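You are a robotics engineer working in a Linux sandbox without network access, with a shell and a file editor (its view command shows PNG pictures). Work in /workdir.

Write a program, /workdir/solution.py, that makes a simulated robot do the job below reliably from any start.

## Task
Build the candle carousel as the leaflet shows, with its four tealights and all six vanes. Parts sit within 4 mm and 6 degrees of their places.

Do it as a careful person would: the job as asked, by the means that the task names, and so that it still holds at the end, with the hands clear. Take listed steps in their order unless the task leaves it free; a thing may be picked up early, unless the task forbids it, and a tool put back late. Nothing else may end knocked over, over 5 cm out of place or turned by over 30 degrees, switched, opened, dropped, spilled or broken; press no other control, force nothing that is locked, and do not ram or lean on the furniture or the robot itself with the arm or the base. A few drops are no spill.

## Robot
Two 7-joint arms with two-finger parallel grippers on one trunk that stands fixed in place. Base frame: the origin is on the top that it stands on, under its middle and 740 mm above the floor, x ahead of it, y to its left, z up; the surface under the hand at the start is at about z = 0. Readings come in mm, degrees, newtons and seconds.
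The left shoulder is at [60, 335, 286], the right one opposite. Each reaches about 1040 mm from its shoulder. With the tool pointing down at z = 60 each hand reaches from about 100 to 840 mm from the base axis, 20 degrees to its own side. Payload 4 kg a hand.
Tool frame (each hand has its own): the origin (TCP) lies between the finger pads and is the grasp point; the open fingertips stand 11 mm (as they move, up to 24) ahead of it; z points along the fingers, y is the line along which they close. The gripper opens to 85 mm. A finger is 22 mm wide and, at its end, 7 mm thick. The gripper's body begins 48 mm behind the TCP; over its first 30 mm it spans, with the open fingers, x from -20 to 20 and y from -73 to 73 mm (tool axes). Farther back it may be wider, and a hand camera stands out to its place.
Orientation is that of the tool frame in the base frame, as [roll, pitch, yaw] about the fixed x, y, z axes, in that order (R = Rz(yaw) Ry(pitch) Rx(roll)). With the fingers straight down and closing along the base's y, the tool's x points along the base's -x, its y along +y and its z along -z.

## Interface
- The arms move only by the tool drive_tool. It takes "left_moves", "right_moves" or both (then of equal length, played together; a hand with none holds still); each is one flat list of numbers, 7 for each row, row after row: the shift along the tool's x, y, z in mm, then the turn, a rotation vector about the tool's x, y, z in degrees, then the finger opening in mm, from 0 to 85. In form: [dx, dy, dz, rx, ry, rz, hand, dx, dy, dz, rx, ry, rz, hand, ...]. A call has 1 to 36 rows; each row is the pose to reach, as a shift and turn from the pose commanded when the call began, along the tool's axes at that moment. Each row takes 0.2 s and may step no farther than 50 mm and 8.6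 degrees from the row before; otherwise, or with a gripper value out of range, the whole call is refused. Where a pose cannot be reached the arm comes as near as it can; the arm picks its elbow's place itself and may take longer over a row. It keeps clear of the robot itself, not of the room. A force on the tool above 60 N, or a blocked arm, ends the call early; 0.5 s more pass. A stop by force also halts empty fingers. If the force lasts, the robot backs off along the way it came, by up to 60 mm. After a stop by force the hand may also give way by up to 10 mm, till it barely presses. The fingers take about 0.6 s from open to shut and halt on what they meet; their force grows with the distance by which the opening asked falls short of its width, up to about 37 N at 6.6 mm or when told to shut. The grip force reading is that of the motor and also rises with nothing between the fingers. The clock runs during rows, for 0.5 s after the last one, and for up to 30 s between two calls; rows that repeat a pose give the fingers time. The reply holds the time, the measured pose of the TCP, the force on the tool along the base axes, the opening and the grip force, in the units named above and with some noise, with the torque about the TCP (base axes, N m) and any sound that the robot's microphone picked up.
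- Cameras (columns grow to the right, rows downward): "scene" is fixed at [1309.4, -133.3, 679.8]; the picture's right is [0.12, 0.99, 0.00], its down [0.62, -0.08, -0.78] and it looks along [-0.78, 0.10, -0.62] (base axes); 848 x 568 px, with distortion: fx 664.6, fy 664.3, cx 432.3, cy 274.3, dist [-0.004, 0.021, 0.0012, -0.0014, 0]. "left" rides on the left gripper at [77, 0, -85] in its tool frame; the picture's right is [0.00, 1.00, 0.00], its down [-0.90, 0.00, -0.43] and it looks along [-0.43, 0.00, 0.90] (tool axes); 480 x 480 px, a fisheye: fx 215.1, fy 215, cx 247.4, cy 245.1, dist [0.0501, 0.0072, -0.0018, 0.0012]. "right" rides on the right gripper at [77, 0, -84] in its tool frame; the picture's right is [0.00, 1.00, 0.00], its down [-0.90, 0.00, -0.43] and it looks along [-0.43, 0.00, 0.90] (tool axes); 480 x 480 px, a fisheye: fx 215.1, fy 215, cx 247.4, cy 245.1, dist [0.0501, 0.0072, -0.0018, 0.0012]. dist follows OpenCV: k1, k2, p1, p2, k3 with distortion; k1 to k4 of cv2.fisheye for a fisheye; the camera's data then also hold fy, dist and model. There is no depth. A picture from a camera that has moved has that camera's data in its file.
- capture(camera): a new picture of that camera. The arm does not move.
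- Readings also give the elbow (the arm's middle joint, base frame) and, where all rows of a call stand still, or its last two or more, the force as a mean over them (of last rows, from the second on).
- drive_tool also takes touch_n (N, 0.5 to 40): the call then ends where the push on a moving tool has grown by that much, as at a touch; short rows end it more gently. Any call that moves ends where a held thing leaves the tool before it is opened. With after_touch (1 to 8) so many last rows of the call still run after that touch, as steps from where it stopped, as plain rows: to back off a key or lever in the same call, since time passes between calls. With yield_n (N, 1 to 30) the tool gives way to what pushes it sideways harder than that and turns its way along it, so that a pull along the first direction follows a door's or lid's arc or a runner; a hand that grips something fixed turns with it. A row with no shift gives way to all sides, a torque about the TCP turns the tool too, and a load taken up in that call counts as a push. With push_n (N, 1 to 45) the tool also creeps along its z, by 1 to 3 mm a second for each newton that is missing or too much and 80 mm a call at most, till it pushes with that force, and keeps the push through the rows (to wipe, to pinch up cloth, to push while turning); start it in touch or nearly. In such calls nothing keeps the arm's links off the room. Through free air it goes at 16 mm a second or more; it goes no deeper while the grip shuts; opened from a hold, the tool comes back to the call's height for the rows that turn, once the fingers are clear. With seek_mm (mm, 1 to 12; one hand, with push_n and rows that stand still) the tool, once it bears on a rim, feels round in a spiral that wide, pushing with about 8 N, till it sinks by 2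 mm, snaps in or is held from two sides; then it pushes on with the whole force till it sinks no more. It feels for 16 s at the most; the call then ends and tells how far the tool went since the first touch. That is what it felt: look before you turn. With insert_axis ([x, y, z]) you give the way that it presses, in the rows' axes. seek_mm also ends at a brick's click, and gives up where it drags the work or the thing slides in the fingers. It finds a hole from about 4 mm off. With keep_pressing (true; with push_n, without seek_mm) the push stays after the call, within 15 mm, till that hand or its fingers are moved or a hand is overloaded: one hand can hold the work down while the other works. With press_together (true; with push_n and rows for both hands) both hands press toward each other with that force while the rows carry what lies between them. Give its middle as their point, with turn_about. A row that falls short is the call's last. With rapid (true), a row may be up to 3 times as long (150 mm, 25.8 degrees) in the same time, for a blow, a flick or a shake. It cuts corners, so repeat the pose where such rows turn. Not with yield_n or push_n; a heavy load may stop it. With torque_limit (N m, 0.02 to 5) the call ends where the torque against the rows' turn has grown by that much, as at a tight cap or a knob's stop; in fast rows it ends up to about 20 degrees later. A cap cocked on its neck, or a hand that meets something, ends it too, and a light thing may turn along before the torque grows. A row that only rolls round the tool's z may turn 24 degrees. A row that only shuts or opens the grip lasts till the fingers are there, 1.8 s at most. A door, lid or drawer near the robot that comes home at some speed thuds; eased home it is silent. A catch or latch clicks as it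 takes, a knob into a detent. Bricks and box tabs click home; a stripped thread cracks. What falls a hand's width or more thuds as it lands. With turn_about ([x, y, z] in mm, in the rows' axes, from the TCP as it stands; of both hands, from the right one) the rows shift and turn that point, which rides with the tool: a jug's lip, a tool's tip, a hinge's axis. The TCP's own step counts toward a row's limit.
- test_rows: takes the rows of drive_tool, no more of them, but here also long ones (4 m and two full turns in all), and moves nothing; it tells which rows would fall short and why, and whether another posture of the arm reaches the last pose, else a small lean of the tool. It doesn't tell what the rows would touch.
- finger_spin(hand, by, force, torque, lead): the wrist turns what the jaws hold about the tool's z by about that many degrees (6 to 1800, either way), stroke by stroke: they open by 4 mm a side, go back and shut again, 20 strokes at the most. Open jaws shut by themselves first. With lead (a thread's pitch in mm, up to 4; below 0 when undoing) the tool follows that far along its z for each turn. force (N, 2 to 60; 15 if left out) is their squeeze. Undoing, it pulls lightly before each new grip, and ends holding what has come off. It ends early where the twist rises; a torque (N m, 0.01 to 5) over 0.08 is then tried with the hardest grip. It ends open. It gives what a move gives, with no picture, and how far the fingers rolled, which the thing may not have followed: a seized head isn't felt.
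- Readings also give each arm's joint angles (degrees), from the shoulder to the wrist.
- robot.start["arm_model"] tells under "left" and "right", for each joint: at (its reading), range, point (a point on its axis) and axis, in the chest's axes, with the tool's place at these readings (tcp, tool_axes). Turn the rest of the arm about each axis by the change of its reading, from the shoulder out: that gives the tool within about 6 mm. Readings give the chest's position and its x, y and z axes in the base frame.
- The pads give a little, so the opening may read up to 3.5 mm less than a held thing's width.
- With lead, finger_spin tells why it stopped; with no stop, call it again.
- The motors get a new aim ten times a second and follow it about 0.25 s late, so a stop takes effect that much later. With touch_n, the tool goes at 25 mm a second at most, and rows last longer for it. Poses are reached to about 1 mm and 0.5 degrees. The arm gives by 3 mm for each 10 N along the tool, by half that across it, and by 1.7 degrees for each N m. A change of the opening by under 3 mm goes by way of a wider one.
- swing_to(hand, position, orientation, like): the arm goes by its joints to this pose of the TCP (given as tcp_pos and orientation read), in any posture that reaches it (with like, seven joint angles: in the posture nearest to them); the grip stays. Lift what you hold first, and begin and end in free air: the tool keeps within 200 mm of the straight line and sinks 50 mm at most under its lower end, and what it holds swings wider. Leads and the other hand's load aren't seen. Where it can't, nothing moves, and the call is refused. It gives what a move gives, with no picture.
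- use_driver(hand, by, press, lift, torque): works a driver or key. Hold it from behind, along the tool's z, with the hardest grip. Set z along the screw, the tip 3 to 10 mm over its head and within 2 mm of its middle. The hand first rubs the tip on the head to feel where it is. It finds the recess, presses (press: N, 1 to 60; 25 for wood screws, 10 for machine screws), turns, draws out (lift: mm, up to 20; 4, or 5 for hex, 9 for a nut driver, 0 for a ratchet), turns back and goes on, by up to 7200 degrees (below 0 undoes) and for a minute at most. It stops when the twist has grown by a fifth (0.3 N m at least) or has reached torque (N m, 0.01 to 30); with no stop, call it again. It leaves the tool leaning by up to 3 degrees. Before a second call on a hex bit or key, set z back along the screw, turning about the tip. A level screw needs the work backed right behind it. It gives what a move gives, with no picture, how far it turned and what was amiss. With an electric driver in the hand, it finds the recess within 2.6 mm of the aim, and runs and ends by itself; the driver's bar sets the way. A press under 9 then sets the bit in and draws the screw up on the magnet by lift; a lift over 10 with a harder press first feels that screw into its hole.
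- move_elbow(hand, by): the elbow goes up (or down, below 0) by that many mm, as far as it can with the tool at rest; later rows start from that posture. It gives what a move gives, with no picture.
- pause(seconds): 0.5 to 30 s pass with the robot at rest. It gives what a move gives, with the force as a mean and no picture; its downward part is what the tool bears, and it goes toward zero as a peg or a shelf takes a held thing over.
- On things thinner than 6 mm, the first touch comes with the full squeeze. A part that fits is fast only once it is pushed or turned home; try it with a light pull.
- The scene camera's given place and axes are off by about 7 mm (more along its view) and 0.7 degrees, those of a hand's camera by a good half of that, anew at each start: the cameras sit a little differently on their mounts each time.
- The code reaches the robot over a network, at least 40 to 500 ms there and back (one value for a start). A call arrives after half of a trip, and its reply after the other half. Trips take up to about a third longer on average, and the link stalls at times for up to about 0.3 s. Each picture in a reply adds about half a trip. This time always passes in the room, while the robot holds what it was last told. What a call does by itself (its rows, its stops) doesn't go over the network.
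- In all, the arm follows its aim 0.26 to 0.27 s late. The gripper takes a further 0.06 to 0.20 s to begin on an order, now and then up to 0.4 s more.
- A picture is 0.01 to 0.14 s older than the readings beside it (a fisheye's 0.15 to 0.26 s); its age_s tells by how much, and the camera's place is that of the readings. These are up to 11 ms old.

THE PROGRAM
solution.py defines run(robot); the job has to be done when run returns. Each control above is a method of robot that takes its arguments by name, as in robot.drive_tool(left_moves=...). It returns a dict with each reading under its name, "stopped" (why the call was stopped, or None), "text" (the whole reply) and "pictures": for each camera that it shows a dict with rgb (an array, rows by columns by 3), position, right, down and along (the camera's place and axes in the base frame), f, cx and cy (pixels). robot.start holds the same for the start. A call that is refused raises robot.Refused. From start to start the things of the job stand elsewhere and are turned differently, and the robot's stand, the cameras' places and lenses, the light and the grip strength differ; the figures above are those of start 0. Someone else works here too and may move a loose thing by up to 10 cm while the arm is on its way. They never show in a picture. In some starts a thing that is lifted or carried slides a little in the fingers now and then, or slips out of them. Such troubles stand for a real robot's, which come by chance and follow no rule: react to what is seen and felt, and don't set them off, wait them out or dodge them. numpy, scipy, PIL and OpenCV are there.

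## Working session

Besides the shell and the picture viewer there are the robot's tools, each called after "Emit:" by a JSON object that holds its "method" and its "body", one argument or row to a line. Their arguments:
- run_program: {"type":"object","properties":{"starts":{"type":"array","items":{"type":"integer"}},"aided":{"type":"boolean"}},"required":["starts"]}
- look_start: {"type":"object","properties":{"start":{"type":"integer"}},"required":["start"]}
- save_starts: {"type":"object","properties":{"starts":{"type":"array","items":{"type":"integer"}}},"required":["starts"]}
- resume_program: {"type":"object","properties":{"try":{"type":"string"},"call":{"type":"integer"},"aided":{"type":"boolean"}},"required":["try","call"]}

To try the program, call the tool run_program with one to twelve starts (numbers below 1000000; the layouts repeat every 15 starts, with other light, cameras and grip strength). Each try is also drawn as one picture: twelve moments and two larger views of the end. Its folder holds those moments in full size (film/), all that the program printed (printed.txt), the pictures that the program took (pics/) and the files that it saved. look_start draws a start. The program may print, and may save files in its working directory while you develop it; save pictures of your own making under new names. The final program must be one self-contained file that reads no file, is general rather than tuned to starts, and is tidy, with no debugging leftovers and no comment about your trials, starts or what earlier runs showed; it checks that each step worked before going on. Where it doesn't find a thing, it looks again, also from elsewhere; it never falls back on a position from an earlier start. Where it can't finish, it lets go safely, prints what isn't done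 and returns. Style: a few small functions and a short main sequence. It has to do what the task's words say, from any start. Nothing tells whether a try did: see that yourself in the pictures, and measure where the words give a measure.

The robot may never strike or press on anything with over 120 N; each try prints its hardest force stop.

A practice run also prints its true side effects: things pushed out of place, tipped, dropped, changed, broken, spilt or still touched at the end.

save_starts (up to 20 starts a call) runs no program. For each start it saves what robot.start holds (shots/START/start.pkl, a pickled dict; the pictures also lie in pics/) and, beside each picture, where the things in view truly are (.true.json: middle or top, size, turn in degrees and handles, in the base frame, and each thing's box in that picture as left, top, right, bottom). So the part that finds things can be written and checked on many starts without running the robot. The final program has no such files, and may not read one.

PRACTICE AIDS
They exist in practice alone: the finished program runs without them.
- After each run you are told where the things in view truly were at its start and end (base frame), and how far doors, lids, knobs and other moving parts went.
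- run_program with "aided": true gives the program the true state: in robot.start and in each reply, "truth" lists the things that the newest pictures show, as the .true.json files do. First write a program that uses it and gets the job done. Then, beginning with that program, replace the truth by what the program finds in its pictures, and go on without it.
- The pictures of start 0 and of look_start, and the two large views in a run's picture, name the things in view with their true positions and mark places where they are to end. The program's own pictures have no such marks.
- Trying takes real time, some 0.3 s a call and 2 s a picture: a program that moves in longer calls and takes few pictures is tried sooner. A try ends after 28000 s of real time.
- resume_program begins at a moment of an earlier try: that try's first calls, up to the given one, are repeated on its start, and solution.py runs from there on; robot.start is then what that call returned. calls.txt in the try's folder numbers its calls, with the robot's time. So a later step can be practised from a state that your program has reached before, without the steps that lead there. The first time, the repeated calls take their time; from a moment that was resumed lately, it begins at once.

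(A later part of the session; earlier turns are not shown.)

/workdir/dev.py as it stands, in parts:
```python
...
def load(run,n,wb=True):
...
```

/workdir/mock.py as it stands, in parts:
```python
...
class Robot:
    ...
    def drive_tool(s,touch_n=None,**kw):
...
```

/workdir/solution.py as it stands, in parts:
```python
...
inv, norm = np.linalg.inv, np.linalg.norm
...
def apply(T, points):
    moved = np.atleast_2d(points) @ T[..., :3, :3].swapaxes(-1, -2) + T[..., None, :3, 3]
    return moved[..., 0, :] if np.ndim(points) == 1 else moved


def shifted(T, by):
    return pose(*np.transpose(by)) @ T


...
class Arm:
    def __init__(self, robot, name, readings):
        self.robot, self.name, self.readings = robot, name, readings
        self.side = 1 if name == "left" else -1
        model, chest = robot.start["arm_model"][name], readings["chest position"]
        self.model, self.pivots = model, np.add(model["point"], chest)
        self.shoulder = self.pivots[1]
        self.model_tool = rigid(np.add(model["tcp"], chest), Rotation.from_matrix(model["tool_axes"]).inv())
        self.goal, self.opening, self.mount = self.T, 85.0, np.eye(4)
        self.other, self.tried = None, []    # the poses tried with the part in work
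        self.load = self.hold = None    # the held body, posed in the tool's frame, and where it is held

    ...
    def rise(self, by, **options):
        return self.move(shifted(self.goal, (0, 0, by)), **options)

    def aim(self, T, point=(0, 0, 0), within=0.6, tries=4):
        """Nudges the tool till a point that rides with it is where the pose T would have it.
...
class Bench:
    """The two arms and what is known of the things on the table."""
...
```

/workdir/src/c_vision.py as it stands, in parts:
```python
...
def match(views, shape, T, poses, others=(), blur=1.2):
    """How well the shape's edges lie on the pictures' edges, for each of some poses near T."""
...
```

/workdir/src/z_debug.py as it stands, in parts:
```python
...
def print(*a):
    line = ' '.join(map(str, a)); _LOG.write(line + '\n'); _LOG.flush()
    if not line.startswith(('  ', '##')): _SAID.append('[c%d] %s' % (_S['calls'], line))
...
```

```bash
cd /workdir && sed -n 196,316p runs/021_start210/log.txt | sed -E 's/ +/ /g; s/\[ /[/g' | cut -c1-215; grep -i "post" runs/021_start210/*.txt -l
```

```text
## sight [n23] | post (534.0 -7.5 41.2 | 144.3 -0.2 -0.5) s0.84 | base (488.4 20.6 -0.1 | 144.6 0.0 -0.0) s0.86 was (533.9 -9.9 42.7 | 144.5 -0.2 -0.2)
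 c231 t467/771 l n1 d[-2.3 0.6 -1.1] p[534.9 -11.2 168. ] o[-109.9 -10.5 0.1] F[0.2 -0.2 -0.1] w13.8 j29,42,-1,71,-10,65,-96 e597 touch_n=4 
 c232 t468/772 l n2 d[1.3 -0. 7.4] p[534. -12.4 160.1] o[-110. -10.5 0. ] F[-1.3 -0.1 -0.3] w13.8 j29,42,-1,71,-10,63,-96 e594 touch_n=4 
 c233 t470/773 l n1 d[-0.1 2.2 -1.3] p[536.9 -12.9 161.8] o[-109.9 -10.5 0.1] F[-0.6 -0.3 -0.1] w13.8 j29,43,-1,70,-10,64,-96 e593 touch_n=4 
 c234 t474/781 l n15 d[3.9 -0.1 21.5] p[535.8 -13. 143.6] o[-110. -10.6 0.2] F[0.5 -0.9 0.6] w13.8 j29,43,-1,72,-10,61,-95 e589 touch_n=2.5 row 15: TOUCH 
## short -0.9, off [-0.9 -0.1 -0.9]
 c235 t476/785 l n7 d[1.6 -0. 8.9] p[536.7 -13.8 143. ] o[-110. -10.6 0.3] F[-0.2 1.1 13.1] w13.8 j29,44,-1,72,-10,61,-95 e586 touch_n=15 
## pressed short -1.5
 c236 t478/787 l n1 d[0. 0. 0.] p[536.5 -13.5 143. ] o[-109.9 -10.5 0. ] F[-0.3 -0.6 -0.5] w34.6 j29,44,-1,72,-10,61,-95 e589 
 c237 t480/789 l n10 d[-13. 0.3 -71.8] p[535.8 -12.4 207.6] o[-109.9 -10.5 0.1] F[0.1 -0.3 0.9] w34.6 j29,40,0,67,-10,70,-97 e606 
## released [n24] | post (536.1 -10.3 18.4 | 144.8 -0.3 -1.1) s0.83 was (535.9 -13.9 17.9 | 144.8 0.1 0.3)
## CHECKPOINT call 240: tealight tealight tealight tealight post
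## plan post left True cost 16 ((0, 0, 114), array([3., 0., 124., 180., -15., 0.]), array([186., 241., 133., -180., -15., -0.]))
 c242 t487/797 l n14 d[118.6 -401.2 -40.8] p[201.5 240.8 225.1] o[-179.7 -15.2 -0.3] F[0.7 0.2 0.4] w34.6 j8,-1,-12,127,-6,68,-18 e705 
 c243 t489/799 l n3 d[6.3 0.1 23.3] p[202. 241.5 201.6] o[-179.7 -15.3 -0.3] F[0.3 0.4 0.2] w34.6 j9,0,-12,130,-5,63,-18 e707 touch_n=5 
## pre-grasp [n25] | post (182.9 241.1 9.0 | 0.0 0.2 0.2) s0.77 was (183.0 241.2 9.0 | 0.0 0.2 0.2)
 c245 t492/802 l n4 d[-0.1 0.1 12. ] p[198.2 240.9 190.4] o[-179.7 -15.3 -0.3] F[-0.2 0.6 0.3] w34.6 j9,1,-13,132,-5,60,-19 e705 touch_n=4 
 c246 t493/804 l n1 d[2.3 0.4 0.4] p[200.9 240.1 189.3] o[-179.6 -15.2 -0.3] F[-0.5 0.2 0.1] w34.6 j9,2,-12,131,-5,60,-19 e708 touch_n=4 
 c247 t497/806 l n15 d[-2.3 -0.4 57.6] p[183. 241.8 134.2] o[-179.7 -15.3 -0.3] F[-0.7 0.9 0.3] w34.6 j11,8,-13,140,-5,45,-20 e700 touch_n=4 
 c248 t498/808 l n1 d[2.2 0.8 0.3] p[185.6 241.5 134.6] o[-179.6 -15.2 -0.3] F[-0.4 -0.3 0.4] w34.6 j10,9,-13,139,-5,45,-20 e701 touch_n=4 
 c249 t499/809 l n1 d[0.3 0.4 0.6] p[185. 239.4 132.8] o[-179.7 -15.2 -0.3] F[-1. 0.3 -0.5] w34.6 j11,9,-13,140,-5,44,-21 e700 touch_n=4 
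 c250 t500/810 l n1 d[0.4 -0.5 -0.2] p[185.8 240.8 132.8] o[-179.6 -15.2 -0.3] F[-0.2 0.3 0.1] w34.6 j11,9,-13,139,-5,44,-20 e700 touch_n=4 
 c251 t502/812 l n1 d[0. 0. 0.] p[185.8 240.6 132.7] o[179.8 -15.2 -0.2] F[-0.1 -0.9 -0.4] w14.1 j11,9,-13,139,-5,44,-20 e700 
 c252 t504/814 l n6 d[-7.9 -0.1 -29. ] p[186.2 240.8 161.5] o[179.9 -15.2 -0.3] F[0.7 0.1 0.2] w14.1 j10,4,-13,136,-6,53,-19 e705 
 c254 t510/824 l n20 d[238.5 92.5 -88.4] p[438.9 147.3 184.7] o[55.9 -6. -0.1] F[-0.7 -0.4 -0.1] w14.1 j4,27,-37,101,26,58,71 e661 
 ELBOW {'hand': 'left', 'by': 400} [232.3, 301.8, 666.8]
 c256 t514/828 l n5 d[1.9 -40.1 -0.2] p[470.5 124.4 185.5] o[22.7 -0.7 0. ] F[0.1 0.5 -0.6] w14.1 j2,32,-36,94,22,60,111 e641 
 ELBOW {'hand': 'left', 'by': 400} [238.2, 255.3, 661.7]
 c258 t518/832 l n6 d[59.3 -50.7 -0.8] p[434.5 53.3 184.5] o[9.9 -14.7 0.1] F[-0.3 -0.1 -0.6] w14.1 j41,23,-3,103,18,46,113 e671 
 c259 t520/834 l n2 d[4. 0. 15.] p[436.4 53.7 169.5] o[9.9 -14.6 0.1] F[0. -0.5 1.1] w14.1 j41,24,-3,104,19,43,112 e667 touch_n=5 
## sight [n26] | post (435.8 55.9 44.6 | -170.4 -0.1 -0.3) s0.88 | base (489.0 20.5 -0.1 | 144.6 0.0 -0.0) s0.85 was (437.9 54.3 45.6 | -170.4 -0.4 -0.2)
 c262 t523/842 l n1 d[-3.3 -2. -0.2] p[440.2 53.4 169.5] o[10. -14.6 0.1] F[0.8 -1.2 0. ] w14.1 j41,25,-3,104,19,43,112 e666 touch_n=4 
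 c263 t524/843 l n2 d[1.9 0. 7.3] p[439. 53.7 161.4] o[10. -14.6 0.1] F[0.9 0.1 -0.3] w14.1 j42,25,-1,105,18,42,112 e666 touch_n=4 
 c264 t525/846 l n1 d[-2.1 -1.6 0.3] p[441.7 52.4 161.8] o[10. -14.6 0.1] F[0.6 0.8 -0.8] w14.1 j42,25,-1,104,18,42,113 e665 touch_n=4 
 c265 t526/847 l n1 d[-0.2 -0.2 0.1] p[441.6 52.4 161.8] o[9.9 -14.6 0.1] F[0.7 0.3 0.4] w14.1 j42,25,-1,104,18,42,113 e665 touch_n=4 
 c266 t527/848 l n1 d[-0.3 -0.2 0.1] p[441.6 52.4 161.8] o[9.9 -14.6 0.1] F[0.1 1. -0.4] w14.1 j42,25,-1,104,18,42,113 e665 touch_n=4 
 c267 t528/849 l n1 d[-0.3 -0.2 0.1] p[442.3 51.3 162.7] o[9.9 -14.6 0.1] F[-0.5 0.1 0.3] w14.1 j42,25,-1,104,18,42,113 e665 touch_n=4 
 c268 t530/851 l n14 d[5.3 0.1 20. ] p[442.9 51.7 159.9] o[9.9 -14.6 0.1] F[-0.4 0.9 -0.7] w14.1 j42,26,-1,104,18,42,113 e666 touch_n=2.5 row 4: TOUCH 
## short 15.6, off [0.5 -0.2 15.7]
 c269 t531/852 l n1 d[-0.6 -0. -2.3] p[442.8 50.7 161.9] o[9.9 -14.6 0.1] F[-0.5 0.7 0.3] w14.1 j42,25,-1,104,18,42,113 e666 
 c270 t532/853 l n1 d[2.9 1.9 -0.2] p[439.7 52.7 161.4] o[9.9 -14.6 0.1] F[0.4 -0.8 -0.3] w14.1 j42,25,-1,105,19,42,112 e665 touch_n=4 
 c271 t534/854 l n1 d[-1.8 -1.2 0.2] p[442.2 52.3 161.6] o[9.9 -14.6 0.1] F[-0.3 0.7 0.1] w14.1 j42,25,-1,104,18,42,113 e666 touch_n=4 
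 c272 t534/855 l n1 d[-0.1 -0.4 -0. ] p[442.1 52.3 161.6] o[9.9 -14.6 0.1] F[-0.3 0.3 0.3] w14.1 j42,25,-1,104,18,42,113 e666 touch_n=4 
 c273 t536/856 l n1 d[-0.1 -0.4 -0. ] p[442.1 52.3 162.6] o[9.9 -14.6 0.1] F[-0.1 -0.6 0.1] w14.1 j42,25,-1,104,18,42,113 e662 touch_n=4 
 c274 t537/858 l n1 d[-0. -0.4 0.4] p[442.1 52.3 162.5] o[9.9 -14.6 0.1] F[-0.5 0.3 0.1] w14.1 j42,25,-1,104,18,42,113 e662 touch_n=4 
 c275 t538/859 l n14 d[5.2 0.1 19.8] p[442.2 51.7 158.6] o[9.9 -14.6 0.2] F[1.2 0.7 -0.4] w14.1 j42,26,-1,104,19,42,112 e663 touch_n=2.5 row 4: TOUCH 
## short 14.3, off [-0.2 -0. 14.4]
 c276 t540/861 l n1 d[-0.9 -0. -3.5] p[441.6 51.3 162. ] o[9.9 -14.6 0.1] F[-0.4 0. -0.9] w14.1 j42,25,-2,104,19,42,112 e665 
 c277 t541/862 l n1 d[2.3 2.1 -0.1] p[440.1 53.1 161.7] o[9.9 -14.6 0.1] F[0.5 -0.7 -0.6] w14.1 j42,25,-2,105,19,42,112 e665 touch_n=4 
 c278 t542/863 l n1 d[-1.3 -1.6 0.3] p[441. 51.9 161.7] o[10. -14.6 0.1] F[0.2 -0.5 0. ] w14.1 j42,25,-2,104,19,42,112 e665 touch_n=4 
 c279 t543/864 l n1 d[-0.5 -0.4 0.1] p[441.5 51.3 162.7] o[10. -14.6 0.1] F[0.2 -0.8 0.2] w14.1 j42,25,-2,104,19,42,112 e665 touch_n=4 
 c280 t544/865 l n1 d[-0.2 -0.1 0.4] p[442.4 51.8 162. ] o[9.9 -14.6 0.1] F[-0.5 0.3 -0.7] w14.1 j42,25,-2,104,19,42,113 e664 touch_n=4 
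 c281 t545/866 l n1 d[0.1 -0.2 0.1] p[442.3 51.8 162. ] o[9.9 -14.6 0.1] F[0.2 0.6 -0.2] w14.1 j42,25,-2,104,19,42,112 e664 touch_n=4 
 c282 t547/869 l n14 d[5.1 0.1 19.4] p[441.3 51.2 158.9] o[9.9 -14.7 0.2] F[0. 0.7 -0.4] w14.1 j42,26,-2,104,19,42,112 e663 touch_n=2.5 row 4: TOUCH 
## short 14.6, off [-0.9 -0.5 14.7]
 c283 t548/870 l n1 d[-0.9 -0. -3.2] p[442.4 51.2 162.2] o[9.9 -14.6 0.1] F[-0.7 0.6 0.3] w14.1 j42,25,-2,104,19,42,112 e664 
 c284 t549/871 l n1 d[-2. -0. -7.7] p[441.9 50.7 170.1] o[9.9 -14.6 0.1] F[-1. -0.1 -0.2] w14.1 j41,25,-2,103,18,44,113 e666 
 c285 t550/872 l n1 d[2. 3. 0.5] p[440.4 53.3 169. ] o[10. -14.7 0.1] F[0.3 0.4 -0.5] w14.1 j41,24,-2,104,18,43,113 e664 touch_n=4 
## sight [n27] | post (439.5 54.8 44.8 | -170.8 0.1 0.0) s0.87 | base (489.0 20.7 -0.1 | 144.6 0.0 -0.0) s0.87 was (440.0 55.6 44.1 | -170.3 -0.0 -0.3)
 c288 t553/878 l n1 d[-0.6 0.3 0.8] p[440. 53.8 167.9] o[10.4 -14.6 0.1] F[-0.2 -0.2 -0.3] w14.1 j41,25,-2,104,18,43,112 e666 touch_n=4 
 c289 t554/880 l n2 d[1.9 -0. 7.3] p[441. 53.9 160.7] o[10.4 -14.6 0.1] F[0.2 -0.5 0.3] w14.1 j42,25,-2,104,19,42,112 e665 touch_n=4 
 c290 t556/881 l n1 d[-0.6 -0.5 0. ] p[440.8 53.8 161.2] o[10.4 -14.6 0.1] F[-0.2 0.7 0.2] w14.1 j42,25,-2,104,19,42,112 e665 touch_n=4 
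 c291 t557/882 l n1 d[-0.7 -0.5 0.2] p[442.1 52.7 161.4] o[10.4 -14.6 0.1] F[-0.7 -0.9 0.5] w14.1 j41,25,-2,104,19,42,112 e665 touch_n=4 
 c292 t558/883 l n1 d[-0.2 0. 0.2] p[442. 52.8 161.3] o[10.4 -14.6 0.1] F[-0.8 0.1 -0.6] w14.1 j41,25,-2,104,19,42,112 e665 touch_n=4 
 c293 t559/884 l n1 d[-0.3 -0. 0.2] p[443.2 53.3 160.1] o[10.4 -14.6 0.1] F[0.3 1.1 -0.3] w14.1 j41,26,-2,104,19,42,112 e662 touch_n=4 
 c294 t560/886 l n14 d[5.1 -0. 19.7] p[442.7 54.8 158.9] o[10.5 -14.6 0.1] F[-0.6 -0.9 0.7] w14.1 j41,26,-2,104,19,42,112 e663 touch_n=2.5 row 4: TOUCH 
## short 15.3, off [-0.1 2. 15.3]
 c295 t562/887 l n1 d[-0.7 0. -2.6] p[442.2 55.3 160.8] o[10.5 -14.6 0.1] F[0.3 0.3 0. ] w14.1 j41,25,-2,104,19,42,112 e664 
 c296 t563/888 l n1 d[2.5 0.6 -0.1] p[439.2 54.8 160.6] o[10.4 -14.6 0.1] F[0.1 -0.1 -0.7] w14.1 j41,25,-2,105,19,42,111 e663 touch_n=4 
 c297 t564/889 l n1 d[-1.9 -2.1 0.1] p[442.2 53. 160.9] o[10.4 -14.6 0.1] F[0. 0.1 -0.1] w14.1 j41,25,-2,104,19,42,112 e664 touch_n=4 
 c298 t565/890 l n1 d[-0. -0.3 -0.1] p[442.3 51.9 161.1] o[10.4 -14.6 0.1] F[0.9 -0.2 0.4] w14.1 j41,26,-2,104,19,42,112 e663 touch_n=4 
 c299 t567/892 l n14 d[5.3 -0. 20.2] p[442.2 52.3 158.5] o[10.4 -14.7 0.2] F[0.6 0.4 0.1] w14.1 j42,26,-2,104,19,42,111 e662 touch_n=2.5 row 5: TOUCH 
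## short 14.9, off [-0.4 -0.3 14.9]
 c300 t568/893 l n1 d[-0.8 0. -3. ] p[442.3 50.9 161.7] o[10.4 -14.6 0.1] F[0. 0.8 0. ] w14.1 j41,26,-2,104,19,42,112 e667 
 c301 t569/894 l n1 d[0.5 3.1 0.4] p[441.5 55.2 160.7] o[10.4 -14.6 0.1] F[-0.9 0.1 -0.4] w14.1 j41,25,-2,105,19,42,112 e663 touch_n=4 
 c302 t570/895 l n1 d[-1.3 -1.7 0.1] p[442.8 52.9 161.2] o[10.4 -14.6 0.1] F[-0.2 -0.7 0.4] w14.1 j41,26,-2,104,19,42,112 e662 touch_n=4 
 c303 t571/896 l n1 d[-0.4 0. 0.1] p[443.8 53.3 161.8] o[10.5 -14.6 0.1] F[0.9 0.3 -0.2] w14.1 j41,25,-2,104,19,42,112 e663 touch_n=4 
 c304 t573/898 l n14 d[5.2 -0. 20.1] p[444.3 53.1 158.7] o[10.4 -14.6 0.1] F[0.1 0.9 -0.9] w14.1 j41,26,-2,104,19,42,112 e662 touch_n=2.5 row 4: TOUCH 
## short 15.1, off [1.5 0.3 15.1]
 c305 t574/899 l n1 d[-0.7 0. -2.8] p[444.6 53.1 162.1] o[10.4 -14.6 0.1] F[0.5 0.4 -0.7] w14.1 j41,26,-2,104,19,42,112 e664 
 c306 t575/900 l n1 d[-2. 0. -7.7] p[442.8 53.3 170.4] o[10.4 -14.6 0.1] F[0.4 0.2 0.8] w14.1 j41,25,-3,103,19,44,112 e668 
 c307 t576/901 l n1 d[2.9 1.5 0.3] p[440.5 53.4 169.3] o[10.4 -14.7 0.1] F[-0.4 -1.2 -0.3] w14.1 j41,25,-3,104,19,43,112 e669 touch_n=4 
## sight [n28] | post (438.4 54.8 44.9 | -170.8 -1.1 0.1) s0.84 | base (489.0 20.5 -0.1 | 144.6 0.0 -0.0) s0.85 was (439.6 54.9 45.1 | -170.4 0.1 0.0)
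 c310 t579/908 l n1 d[1.2 -0.5 -0.6] p[439.8 53.1 169.2] o[10.9 -15.7 0.1] F[0.2 1.1 -1. ] w14.1 j42,24,-2,104,20,43,110 e667 touch_n=4 
 c311 t580/909 l n2 d[2. -0. 7.2] p[439.7 53.7 161.1] o[10.9 -15.6 0.2] F[0. 0.3 -0.8] w14.1 j42,25,-2,105,20,42,109 e665 touch_n=4 
 c312 t582/911 l n1 d[-1.4 -1.4 0.2] p[441.2 51.5 161.5] o[10.9 -15.6 0.1] F[-0.4 0.8 -0.4] w14.1 j42,25,-2,105,20,42,109 e664 touch_n=4 
 c313 t583/912 l n1 d[-0.3 0.3 0.2] p[441.1 52.6 162.3] o[10.9 -15.6 0.1] F[0.2 0.1 0.3] w14.1 j42,25,-2,105,20,42,109 e665 touch_n=4 
 c314 t584/914 l n1 d[-0.2 -0.2 0.5] p[442. 51.9 160.9] o[10.9 -15.6 0.1] F[0.3 0. 0.3] w14.1 j42,25,-2,105,20,42,109 e663 touch_n=4 
 c315 t586/915 l n14 d[5.5 -0.1 19.5] p[442.5 52.9 158.2] o[10.9 -15.5 0.1] F[0.6 -0.5 -0.2] w14.1 j42,26,-2,105,21,41,109 e661 touch_n=2.5 row 4: TOUCH 
## short 14.4, off [0.3 0.5 14.4]
 c316 t587/917 l n1 d[-1. 0. -3.5] p[442.7 52.9 162.8] o[10.9 -15.6 0.1] F[-0.2 -1.1 -1. ] w14.1 j42,25,-2,105,20,42,110 e665 
 c317 t588/918 l n1 d[2.5 0.4 -0.2] p[438.8 53.7 161.9] o[10.9 -15.6 0.1] F[0. -0.9 -0.9] w14.1 j42,25,-2,105,21,42,109 e666 touch_n=4 
 c318 t589/919 l n1 d[-1.6 -2. 0.8] p[441.3 52.5 162.3] o[11. -15.6 0.1] F[-0.1 0.4 1.1] w14.1 j42,25,-2,105,21,42,109 e669 touch_n=4 
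 c319 t590/920 l n1 d[0. -0.5 0.4] p[441.3 51.5 162.5] o[10.9 -15.6 0.1] F[-0.6 0.1 0. ] w14.1 j42,25,-2,105,21,42,109 e666 touch_n=4 
 c320 t591/921 l n1 d[-0. -0.1 0.5] p[441.5 50.7 161.1] o[10.9 -15.6 0.1] F[-0.3 -0.5 0.1] w14.1 j42,25,-2,104,21,42,109 e665 touch_n=4 
 c321 t592/922 l n1 d[-0.2 0.2 -0.1] p[441.5 50.8 161.2] o[10.9 -15.6 0.1] F[-0.1 -0.8 -0.9] w14.1 j42,25,-2,104,21,42,109 e665 touch_n=4 
 c322 t594/925 l n13 d[5.3 -0.1 18.6] p[441.6 51.6 158.4] o[10.9 -15.7 0.2] F[0.1 0.5 0. ] w14.1 j42,26,-2,105,21,42,109 e665 touch_n=2.5 row 4: TOUCH 
## short 14.6, off [-0.2 -0.5 14.6]
 c323 t595/926 l n1 d[-0.9 0. -3.3] p[441.5 50.9 162.2] o[10.9 -15.6 0.1] F[0. 0.3 0.5] w14.1 j42,25,-2,104,21,42,109 e668 
 c324 t596/927 l n1 d[1.3 1.9 0.2] p[439.7 52.6 161.5] o[10.9 -15.6 0.1] F[0.5 0. -0.2] w14.1 j42,25,-2,105,21,42,109 e665 touch_n=4 
 c325 t597/928 l n1 d[-1.8 -1.5 0.6] p[443.1 51.2 161.9] o[10.9 -15.6 0.1] F[-0.5 0.4 -0.2] w14.1 j42,25,-2,104,21,42,109 e662 touch_n=4 
 c326 t599/930 l n14 d[5.6 -0.1 19.6] p[442.9 51.3 159.3] o[10.9 -15.6 0.2] F[-0.9 0.7 0.6] w14.1 j42,26,-2,104,21,42,109 e665 touch_n=2.5 row 3: TOUCH 
## short 15.5, off [0.9 -0.8 15.5]
 c327 t600/931 l n1 d[-0.7 0. -2.4] p[443.1 51.4 161.2] o[10.9 -15.6 0.1] F[0. -0.9 0. ] w14.1 j42,25,-2,104,21,42,109 e662 
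 c328 t601/932 l n1 d[-2.2 0. -7.7] p[442.2 51.7 169.6] o[10.9 -15.6 0.1] F[0.8 0.1 -0.1] w14.1 j42,25,-3,104,20,43,110 e669 
 c329 t602/933 l n1 d[2.7 2.8 0.3] p[439.3 53.4 169. ] o[10.9 -15.7 0.1] F[-0.4 0.4 -0.3] w14.1 j42,24,-3,105,21,43,109 e667 touch_n=4 
## sight [n29] | post (439.1 55.4 44.7 | -170.9 0.4 -0.1) s0.88 | base (489.0 20.7 -0.1 | 144.6 0.0 -0.0) s0.85 was (439.3 55.2 44.5 | -170.3 -0.1 0.1)
 c332 t605/939 l n1 d[-1.1 0.2 0.5] p[441.3 54.3 168.8] o[11.4 -15.1 0.1] F[-1.8 0.3 -0.1] w14.1 j41,25,-3,104,20,43,110 e667 touch_n=4 
 c333 t606/940 l n2 d[2. -0. 7.2] p[440.4 53.3 161.7] o[11.4 -15.1 0.1] F[0. 0.7 -0.6] w14.1 j41,25,-3,104,20,42,109 e665 touch_n=4 
 c334 t607/941 l n1 d[-1.7 -0.9 0.9] p[442.3 52.2 161.5] o[11.4 -15.1 0.1] F[-0.5 0.8 -0.1] w14.1 j41,26,-3,104,20,42,109 e666 touch_n=4 
 c335 t609/942 l n1 d[-0.3 0.1 0.2] p[442.1 53.2 161.5] o[11.4 -15.1 0.1] F[-0.8 -0.2 -0.4] w14.1 j41,25,-3,104,20,42,109 e662 touch_n=4 
 c336 t610/943 l n1 d[-0.3 -0.4 0.2] p[443.4 53.1 161.1] o[11.4 -15.1 0.1] F[-0.1 0.1 -0.2] w14.1 j41,26,-3,104,20,42,109 e664 touch_n=4 
 c337 t611/944 l n1 d[0.1 -0.2 -0. ] p[443.4 52.2 160.6] o[11.4 -15.1 0.1] F[-0.4 0.6 0.2] w14.1 j41,26,-3,104,20,42,109 e664 touch_n=4 
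 c338 t615/948 l n14 d[5.3 -0. 19.2] p[443.1 52.9 144.1] o[11.4 -15.2 0.1] F[-0.7 0.3 1. ] w14.1 j42,27,-2,105,21,40,108 e658 touch_n=2.5 row 14: TOUCH 
## short 0.4, off [0.1 0.4 0.4]
 c339 t617/952 l n7 d[2.8 -0. 10.1] p[444.9 52.1 140.6] o[11.5 -15.5 0.1] F[-0.5 2.2 13. ] w14.1 j42,28,-2,105,22,39,107 e660 touch_n=15 
## pressed short -3.1
 c340 t619/955 l n1 d[-0. -0. 0.] p[444.8 52.1 140.5] o[11.5 -15.5 0.2] F[1.1 -0.8 -0.4] w33.6 j42,28,-2,105,22,39,107 e660 
 c341 t622/958 l n10 d[-19.7 0. -71.9] p[442.8 53.5 209. ] o[11.4 -15.1 0.1] F[0.3 -0.2 -0.3] w33.6 j39,22,-5,100,19,50,112 e675 
## released [n30] | post (443.3 54.0 17.4 | -170.3 1.2 0.5) s0.85 was (444.2 54.0 16.3 | -170.3 0.2 -0.1)
## CHECKPOINT call 344: tealight tealight tealight tealight post post
runs/021_start210/log.txt
```

```bash
cd /workdir && cat > pecks.py <<'E'
import sys,re,glob,collections,numpy as np
rows=collections.defaultdict(list)
for pat in sys.argv[1:]:
  for f in sorted(glob.glob('runs/%s*/log.txt'%pat)):
    name=None;streak=0
    for l in open(f):
        m=re.match(r'## sight \[n\d+\] \| (\w+)',l)
        if m: name=m.group(1)+('2' if m.group(1)=='bridge' and 'spindle' not in l else '')
        m=re.match(r'## short ([-\d.]+), off \[(.*)\]',l)
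        if m:
            s=float(m.group(1));o=np.array(m.group(2).split(),float)
            miss=s>{'tealight':2.5,'post':7.5,'spindle':3.5,'bridge':3.5,'bridge2':7.5,'hub':10,'vane':7}[name]
            streak=streak+1 if miss else 0
            rows[name].append((miss,s,np.hypot(*o[:2]),streak))
        if 'touched in aim' in l: rows[name+' aim'].append((1,0,0,0))
for k,v in rows.items():
    v=np.array(v,float);m=v[:,0]>0
    print(k,len(v),'miss',int(m.sum()),'maxstreak',v[:,3].max(),'off hit %.2f miss %.2f'%(v[~m,2].mean() if (~m).any() else 0,v[m,2].mean() if m.any() else 0),'short',np.sort(v[m,1]))
E
python3 pecks.py 021; python3 pecks.py 020 019 018 017 2>&1 | cut -c1-250; ls runs | cut -c1-3 | uniq -c | tr '\n' ' '
```

```text
tealight 46 miss 9 maxstreak 3.0 off hit 0.58 miss 1.02 short [3.4 3.5 3.5 3.5 3.6 3.9 4.  4.  4.3]
post 40 miss 22 maxstreak 9.0 off hit 0.69 miss 0.68 short [12.5 12.7 12.7 12.8 12.8 13.3 14.3 14.3 14.4 14.5 14.6 14.6 14.8 14.9
 15.1 15.1 15.3 15.3 15.5 15.6 15.9 16.5]
spindle 10 miss 1 maxstreak 1.0 off hit 0.68 miss 0.78 short [15.2]
bridge 9 miss 0 maxstreak 0.0 off hit 0.47 miss 0.00 short []
bridge2 13 miss 4 maxstreak 3.0 off hit 0.80 miss 1.34 short [10.2 11.3 13.9 14.5]
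hub 9 miss 0 maxstreak 0.0 off hit 0.72 miss 0.00 short []
vane 86 miss 32 maxstreak 14.0 off hit 0.86 miss 0.98 short [10.7 10.8 10.9 11.1 11.2 11.4 11.4 11.7 11.7 11.8 11.8 11.8 11.9 12.
 12.  12.1 12.2 12.5 12.6 12.9 13.  13.3 13.6 14.2 14.3 15.3 15.5 15.8
 15.9 16.7 17.2 17.5]
tealight 85 miss 23 maxstreak 6.0 off hit 0.53 miss 0.98 short [ 2.6  2.6  2.6  2.9  3.   3.1  3.2  3.4  3.5  3.6  3.6  3.8  3.8  3.8
  3.9  3.9  4.   4.1  4.2  4.4  5.2  8.8 10.7]
tealight aim 1 miss 1 maxstreak 0.0 off hit 0.00 miss 0.00 short [0.]
post 29 miss 3 maxstreak 1.0 off hit 0.54 miss 0.72 short [13.1 14.1 15.6]
spindle 13 miss 0 maxstreak 0.0 off hit 0.62 miss 0.00 short []
bridge 13 miss 0 maxstreak 0.0 off hit 0.82 miss 0.00 short []
bridge2 27 miss 14 maxstreak 9.0 off hit 0.77 miss 0.68 short [12.  13.8 14.  14.2 14.2 14.3 14.4 14.4 14.5 14.7 14.7 14.7 14.8 16.9]
hub 21 miss 8 maxstreak 8.0 off hit 0.79 miss 1.12 short [19.6 19.7 19.8 19.8 19.9 20.4 20.5 20.5]
vane 87 miss 27 maxstreak 3.0 off hit 0.60 miss 0.96 short [10.2 10.3 10.3 10.4 10.5 10.6 10.7 10.7 10.8 10.9 11.  11.  11.2 11.4
 11.5 11.5 11.6 11.6 11.7 11.8 11.9 11.9 12.1 12.1 12.3 12.5 12.7]
      1 002       1 003       1 004       1 005       1 006       1 007       2 008       1 009       1 010       6 011       1 012       8 013       4 014       4 015       8 016       6 018       6 019       6 020      10 021 
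```

```bash
cd /workdir && for r in runs/021_*; do echo -n "$r: "; grep "^## short\|^## sight\|^## pressed\|^## released" $r/log.txt | sed -E 's/^## sight \[n[0-9]+\] \| (...).*/<\1>/; s/## short ([-0-9.]+),.*/\1/; s/## pressed short/p/; s/## released.*/|/' | tr '\n' ' ' | sed 's/<tea> [-0-9.]* | //g; s/<van> [-0-9.]* p [-0-9.]* | //g'; echo; done; grep -h "^## calibrate" runs/021_*/log.txt | cut -c1-150
```

```text
runs/021_start210: <tea> 4.0 1.2 | <tea> 4.0 1.1 | <pos> -0.9 p -1.5 | <pos> 15.6 14.3 14.6 <pos> 15.3 14.9 15.1 <pos> 14.4 14.6 15.5 <pos> 0.4 p -3.1 | <spi> -1.3 | <bri> -4.3 <bri> 0.3 p -1.3 | <hub> -0.2 p -1.8 | <van> 11.4 -0.3 p -1.1 | <van> 10.9 0.1 p -0.5 | | | | | | | | | | | 
runs/021_start212: <tea> 3.4 0.9 | <pos> 12.5 12.7 12.8 <pos> -1.2 p -1.4 | <pos> -1.3 p -1.6 | <spi> -1.8 | <bri> -1.4 <bri> 0.0 p -0.3 | <hub> 0.3 p 0.1 | <van> 12.1 11.8 -0.4 p -0.5 | <van> 11.8 11.4 11.8 <van> 12.2 2.5 p 2.2 | | | | | | | | | | | 
runs/021_start214: <tea> 2.5 0.5 | <pos> 13.3 12.7 12.8 <pos> -1.3 p -1.6 | <pos> 14.8 0.9 p 0.8 | <spi> -1.7 | <bri> -3.3 <bri> -0.3 p -0.7 | <hub> -0.3 p -0.4 | <van> 12.0 0.6 p 0.3 | <van> 13.0 0.2 p 0.4 | <van> 10.7 11.1 10.8 <van> 15.3 15.5 15.8 <van> <van> 17.2 17.5 16.7 <van> 11.9 12.9 12.0 <van> 11.2 11.7 -1.1 p -1.0 | | | | | | | | | | | 
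runs/021_start216: <pos> -0.1 p -0.4 | <pos> 16.5 15.3 1.5 p 0.7 | <spi> -2.0 | <bri> -3.5 <bri> -0.1 p -0.4 | <hub> 0.3 p -0.1 | | | | | | | | | | | 
runs/021_start218: 
runs/021_start220: <tea> 3.6 3.5 4.3 <pos> -0.1 p -0.4 | <pos> -1.1 p -1.3 | <spi> -2.0 | <bri> -1.9 <bri> 13.9 11.3 10.2 <bri> 0.3 p -0.0 | <hub> -0.1 p -0.3 | <van> 11.7 0.8 p 0.1 | <van> 12.5 0.3 p 0.2 | | | | | | | | | | | 
runs/021_start221: <tea> 3.5 0.9 | <pos> -0.6 p -1.0 | <pos> 14.5 14.3 0.5 p 0.4 | <spi> -1.6 | <bri> -3.3 <bri> 14.5 0.1 p -0.1 | <hub> 0.4 p 0.5 | | | | | | | | | | | 
runs/021_start222: <tea> 3.9 1.6 | <tea> 3.5 0.5 | <pos> 5.5 p -0.0 | <pos> 0.3 p 0.2 | <spi> -2.2 | <bri> -3.5 <bri> -0.5 p -0.6 | <hub> -0.8 p -0.9 | <van> 13.3 1.6 p 1.6 | <van> 15.9 14.2 14.3 | | | | | | | | | | 
runs/021_start223: <pos> -0.9 p -1.1 | <pos> 0.3 p 0.3 | <spi> -1.9 | <bri> -3.2 <bri> 0.0 p -0.7 | <hub> -0.2 p -0.4 | <van> 12.6 13.6 0.9 p 0.9 | | | | | | | | | | | 
runs/021_start224: <pos> -0.1 p -0.1 | <pos> 15.1 15.9 1.4 p 1.4 | <spi> 15.2 -2.3 | <bri> -1.8 <bri> -0.1 p -0.0 | <hub> 0.1 p -0.0 | | | | | | | | | | | 
## calibrate (1.3 0.1 -0.4 | 0.1 -0.1 -0.1) [n2] | base (488.2 20.8 0.1 | 144.6 0.0 -0.0) s0.94
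## calibrate (4.0 1.0 -2.9 | -0.1 -0.2 0.2) [n7] | base (489.0 20.1 -0.1 | 144.8 0.0 -0.0) s0.96
## calibrate (3.7 1.6 1.7 | 0.1 0.1 -0.1) [n2] | base (495.5 -38.5 -0.1 | 133.2 0.0 -0.0) s0.96
## calibrate (2.9 1.6 -12.0 | 0.1 0.0 -0.4) [n7] | base (494.6 -38.9 0.1 | 133.1 0.0 -0.0) s0.91
## calibrate (3.1 -2.9 -9.5 | -0.3 0.3 -0.3) [n2] | base (503.9 -24.9 -0.1 | 151.6 0.0 -0.0) s0.95
## calibrate (-0.5 -0.3 -6.6 | 0.1 0.0 -0.2) [n7] | base (503.8 -26.0 0.1 | 151.9 0.0 -0.0) s0.90
## calibrate (1.0 -4.9 11.3 | -0.2 -0.2 -0.2) [n2] | base (535.0 23.8 -0.0 | 137.0 0.0 -0.0) s0.93
## calibrate (2.7 -1.6 -2.2 | 0.2 0.5 -0.0) [n7] | base (534.2 24.3 -0.0 | 137.3 0.0 -0.0) s0.93
## calibrate (-1.9 -2.0 -2.2 | 0.2 0.0 0.0) [n2] | base (524.0 -4.7 -0.2 | 129.2 0.0 -0.0) s0.95
## calibrate (1.3 -0.9 1.0 | 0.2 -0.2 -0.2) [n7] | base (522.8 -5.4 0.3 | 129.4 0.0 -0.0) s0.89
## calibrate (2.2 0.4 3.3 | -0.3 -0.1 -0.4) [n2] | base (444.1 20.6 0.0 | 102.0 0.0 -0.0) s0.90
## calibrate (3.6 0.8 -10.5 | 0.3 0.2 -0.3) [n7] | base (443.9 19.6 0.0 | 102.3 0.0 -0.0) s0.96
## calibrate (1.7 -0.0 4.5 | -0.0 -0.1 0.1) [n2] | base (510.3 -17.2 0.1 | 121.2 -0.0 -0.0) s0.95
## calibrate (-4.9 0.1 1.8 | 0.1 -0.1 -0.1) [n7] | base (509.3 -17.0 0.2 | 121.5 0.0 0.0) s0.95
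## calibrate (-1.8 0.1 5.7 | 0.2 0.1 -0.0) [n2] | base (492.6 -7.0 0.0 | 165.0 0.0 0.0) s0.88
## calibrate (3.9 5.4 5.8 | -0.0 0.0 -0.1) [n7] | base (492.6 -6.1 -0.2 | 165.4 0.0 0.0) s0.91
## calibrate (2.5 0.6 -3.7 | 0.2 -0.2 -0.2) [n2] | base (530.1 6.0 0.1 | 135.3 0.0 0.0) s0.94
## calibrate (0.7 0.6 5.4 | 0.1 0.5 -0.4) [n7] | base (530.5 5.2 0.2 | 135.3 0.0 -0.0) s0.94
## calibrate (-0.8 4.8 12.0 | 0.2 -0.2 0.3) [n2] | base (486.3 72.9 -0.0 | 128.5 0.0 0.0) s0.96
## calibrate (0.9 3.7 3.5 | 0.2 0.3 0.1) [n7] | base (485.4 73.5 0.2 | 128.6 0.0 0.0) s0.86
```

```bash
cd /workdir && cp solution.py sol_021.py && cat src/[a-d]_*.py > solution.py && cat >> solution.py <<'E'
def note(*a): pass
def run(robot):
    np.set_printoptions(suppress=True, precision=1, linewidth=200)
    r=dict(robot.start)
    import pickle,base64
    robot.start.setdefault('arm_model', pickle.loads(base64.b64decode('@@')))
    b=Bench(robot); arm=b.left; arm.opening=0
    T0=arm.T.copy(); print(T0[:3,3])
    tip=apply(inv(T0),[T0[0,3]-0.5,T0[1,3]+2,38])
    for f in (2.5,6,10):
        out=[]
        for dx,dy in [(0,0),(0,1),(0,2),(0,3),(0,4),(0,5),(-3,2),(-2,2),(-1,2),(1,2),(2,2)]:
            T=shifted(T0,(dx,dy,0)); arm.aim(T,tip,0.4,5)
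            p=apply(arm.T,tip)-apply(T0,tip)
            arm.rise(-12,step=1.5,touch_n=f)
            z=arm.T[2,3]-T0[2,3]
            out.append('(%.1f,%.1f) %.0f'%(p[0],p[1],z))
            arm.rise(-z+1)
        print(f,' '.join(out))
    T=shifted(T0,(2,-0.5,0)); arm.aim(T,tip,0.4,5); arm.rise(-12,step=1.5,touch_n=2.5)
    ax=arm.goal[:3,:3].T@[0,0,-1]
    r=robot.drive_tool(left_moves=[0]*7*3,push_n=12,seek_mm=5,insert_axis=ax.tolist())
    print(r['text'][:900]); print(r['stopped'], np.array(r['left_tcp_pos'])-T0[:3,3])
E
python3 - <<'E'
import pickle,base64,glob
d=pickle.load(open(sorted(glob.glob('/workdir/runs/021_start210/ck*.pkl'))[0],'rb'))
s=open('/workdir/solution.py').read().replace('@@',base64.b64encode(pickle.dumps(d['arm_model'])).decode())
open('/workdir/solution.py','w').write(s)
E
sed -n 265,270p runs/021_start210/calls.txt | cut -c1-150
```

```text
265 526.3 s drive_tool
266 527.4 s drive_tool
267 528.5 s drive_tool
268 530.2 s drive_tool
269 531.3 s drive_tool
270 532.4 s drive_tool
```

Emit:
{"method": "resume_program", "body": {
  "try": "021_start210",
  "call": 267
}}

```text
start 210: the program ran to its end; ended at 797 s after 189 calls; force stops 0; side effects: spin post is still touched; picture: runs/022_start210/film.png
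truly, at the start (base frame, mm): carousel base middle [489.0, 20.0, 21.0], turned 144.0 degrees; carousel vane middle [827.0, -200.0, 22.0], turned -36.0 degrees; carousel vane middle [800.0, -238.0, 22.0], turned -36.0 degrees; carousel vane middle [773.0, -275.0, 22.0], turned -36.0 degrees; carousel vane middle [747.0, -312.0, 22.0], turned -36.0 degrees; carousel vane middle [720.0, -350.0, 22.0], turned -36.0 degrees; carousel vane middle [693.0, -387.0, 22.0], turned -36.0 degrees; carousel tealight middle [731.0, -143.0, 17.0], turned 144.0 degrees; carousel tealight middle [690.0, -200.0, 17.0], turned 144.0 degrees; carousel tealight middle [649.0, -257.0, 17.0], turned 144.0 degrees; carousel tealight middle [608.0, -314.0, 17.0], turned 144.0 degrees; carousel post middle [147.0, 175.0, 81.0], turned 150.0 degrees; carousel post middle [185.0, 240.0, 81.0], turned 150.0 degrees; carousel spindle middle [228.0, 134.0, 96.0], turned 150.0 degrees; carousel bridge middle [369.0, 220.0, 27.0], turned -120.0 degrees; carousel hub middle [290.0, 283.0, 32.0], turned 150.0 degrees
truly, at the end (base frame, mm): carousel base middle [489.0, 20.0, 21.0], turned 145.0 degrees; carousel vane middle [827.0, -200.0, 22.0], turned -36.0 degrees; carousel vane middle [800.0, -238.0, 22.0], turned -36.0 degrees; carousel vane middle [773.0, -275.0, 22.0], turned -36.0 degrees; carousel vane middle [747.0, -312.0, 22.0], turned -36.0 degrees; carousel vane middle [720.0, -350.0, 22.0], turned -36.0 degrees; carousel vane middle [693.0, -387.0, 22.0], turned -36.0 degrees; carousel tealight middle [496.0, -56.0, 28.0], turned -176.0 degrees; carousel tealight middle [483.0, 95.0, 28.0], turned 4.0 degrees; carousel tealight middle [564.0, 38.0, 28.0], turned -26.0 degrees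; carousel tealight middle [417.0, 1.0, 28.0], turned 19.0 degrees; carousel post middle [536.0, -14.0, 92.0], turned -65.0 degrees; carousel post middle [440.0, 50.0, 88.0], turned -3.0 degrees; carousel spindle middle [228.0, 134.0, 96.0], turned 150.0 degrees; carousel bridge middle [369.0, 220.0, 27.0], turned -120.0 degrees; carousel hub middle [290.0, 283.0, 32.0], turned 150.0 degrees
[442.5  51.2 162.7]
2.5 (0.1,0.2) -3 (0.0,1.4) -4 (0.1,1.7) -12 (0.1,2.7) -11 (-0.1,4.0) -5 (0.3,4.8) -4 (-3.8,1.6) -3 (-2.0,2.3) -3 (-0.8,3.1) -3 (1.2,1.8) -11 (2.1,2.0) -13
6 (0.3,0.3) -3 (-0.1,0.6) -3 (-1.0,2.4) -3 (0.1,2.6) -3 (0.1,3.9) -3 (0.4,4.4) -3 (-2.6,2.4) -3 (-2.2,1.7) -3 (-0.8,1.9) -3 (0.7,1.2) -3 (1.4,2.1) -4
10 (-0.0,0.2) -3 (-0.4,1.3) -4 (-0.5,2.2) -4 (-0.3,3.2) -4 (-0.6,4.0) -4 (-0.3,5.0) -4 (-3.0,2.0) -12 (-1.9,2.0) -12 (-0.8,3.0) -12 (0.8,2.2) -5 (1.8,2.2) -12
t: 797.2
left_tcp_pos: [449.1, 51.4, 134.6]
left_orientation: [-179.8, 14.7, -168.2]
left_contact_force: [2.8, 0.8, 6.6]
left_mean force: [1.39, 0.43, 7.24]
left_wrist_torque: [0.13, 0.01, -0.04]
left_grip_width: 13.6
left_grasp_force: 20.2
left_joint angles: [36.6, 29.5, -9.2, 105.2, 26.3, 40.1, 104.5]
left_elbow: [229.7, 212.8, 649.2]
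right_tcp_pos: [586.7, -146.9, 196.4]
right_orientation: [180.0, 25.0, -59.9]
right_contact_force: [-0.1, -0.2, 0.8]
right_mean force: [0.03, 0.04, -0.05]
right_wrist_torque: [0.03, 0.02, 0.0]
right_grip_width: 85.2
right_grasp_force: 0.0
right_joint angles: [15.0, 45.8, 17.6, 64.5, -34.3, 85.7, -53.9]
right_elbow: [354.4, -259.2, 579.1]
left joints allow a turn about the tool's z of: [100.0, -360.0]
the left tool went since the first touch: [5.2, -0.3, -6.0]
chest position: [-0.2, 0.0, 285.8]
chest axes: [[1.0, 0.0, 0.0001], [0.0, 1.0, 0.0], [-0.0001, 0.
None [  6.6   0.2 -28.1]
```

View /workdir/runs/022_start210/film.png

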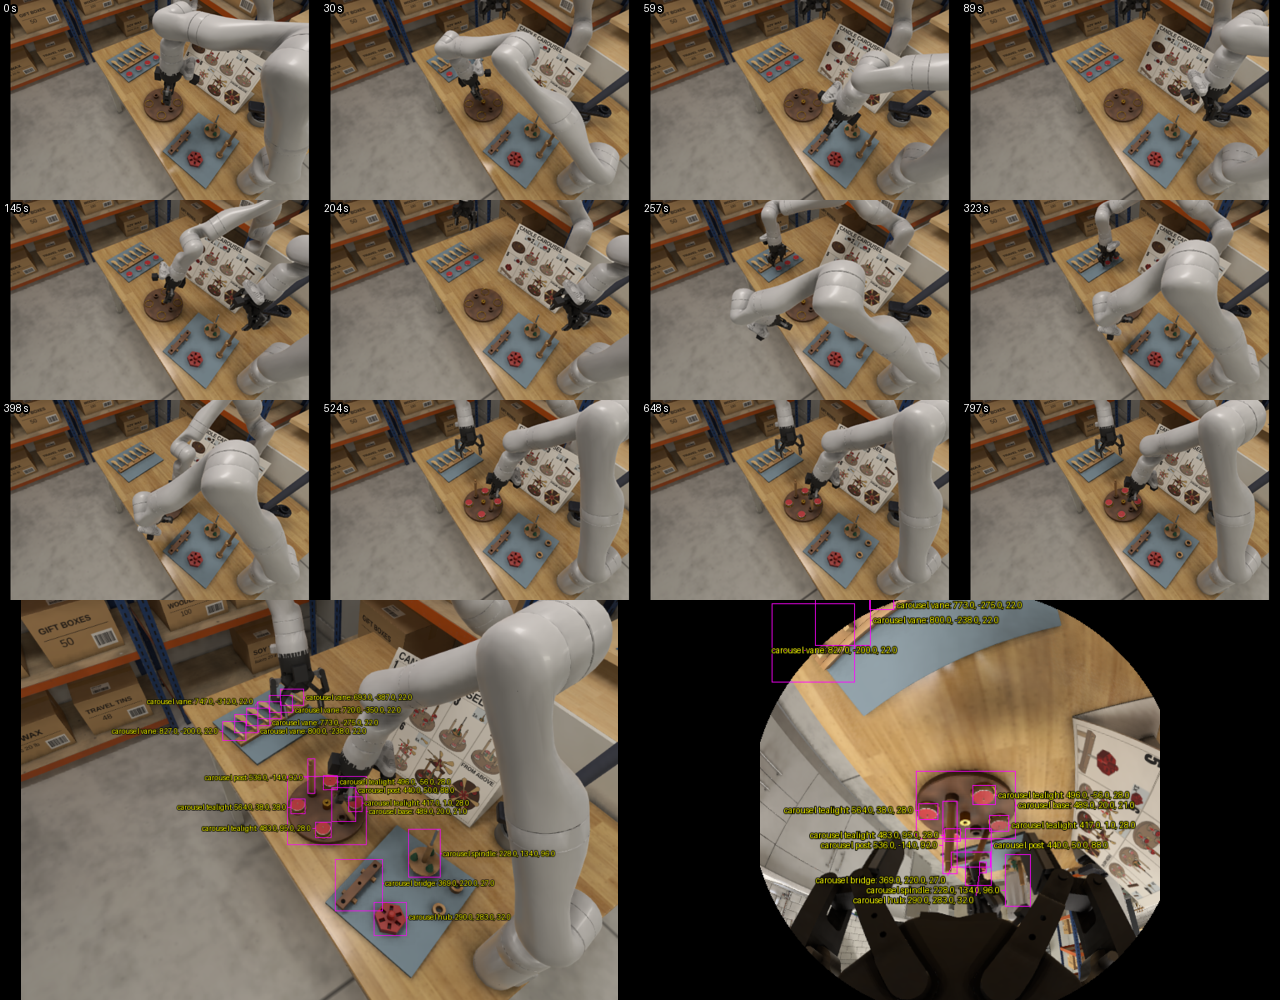

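```bash
cd /workdir && ls runs/022_start210 runs/022_start210/film | head -40; wc -l solution.py sol_021.py
```

```text
runs/022_start210:
calls.txt
film
film.png
printed.txt
solution.py

runs/022_start210/film:
00_0s.png
01_30s.png
02_59s.png
03_89s.png
04_145s.png
05_204s.png
06_257s.png
07_323s.png
08_398s.png
09_524s.png
10_648s.png
11_797s.png
   997 solution.py
  1719 sol_021.py
  2716 total
```

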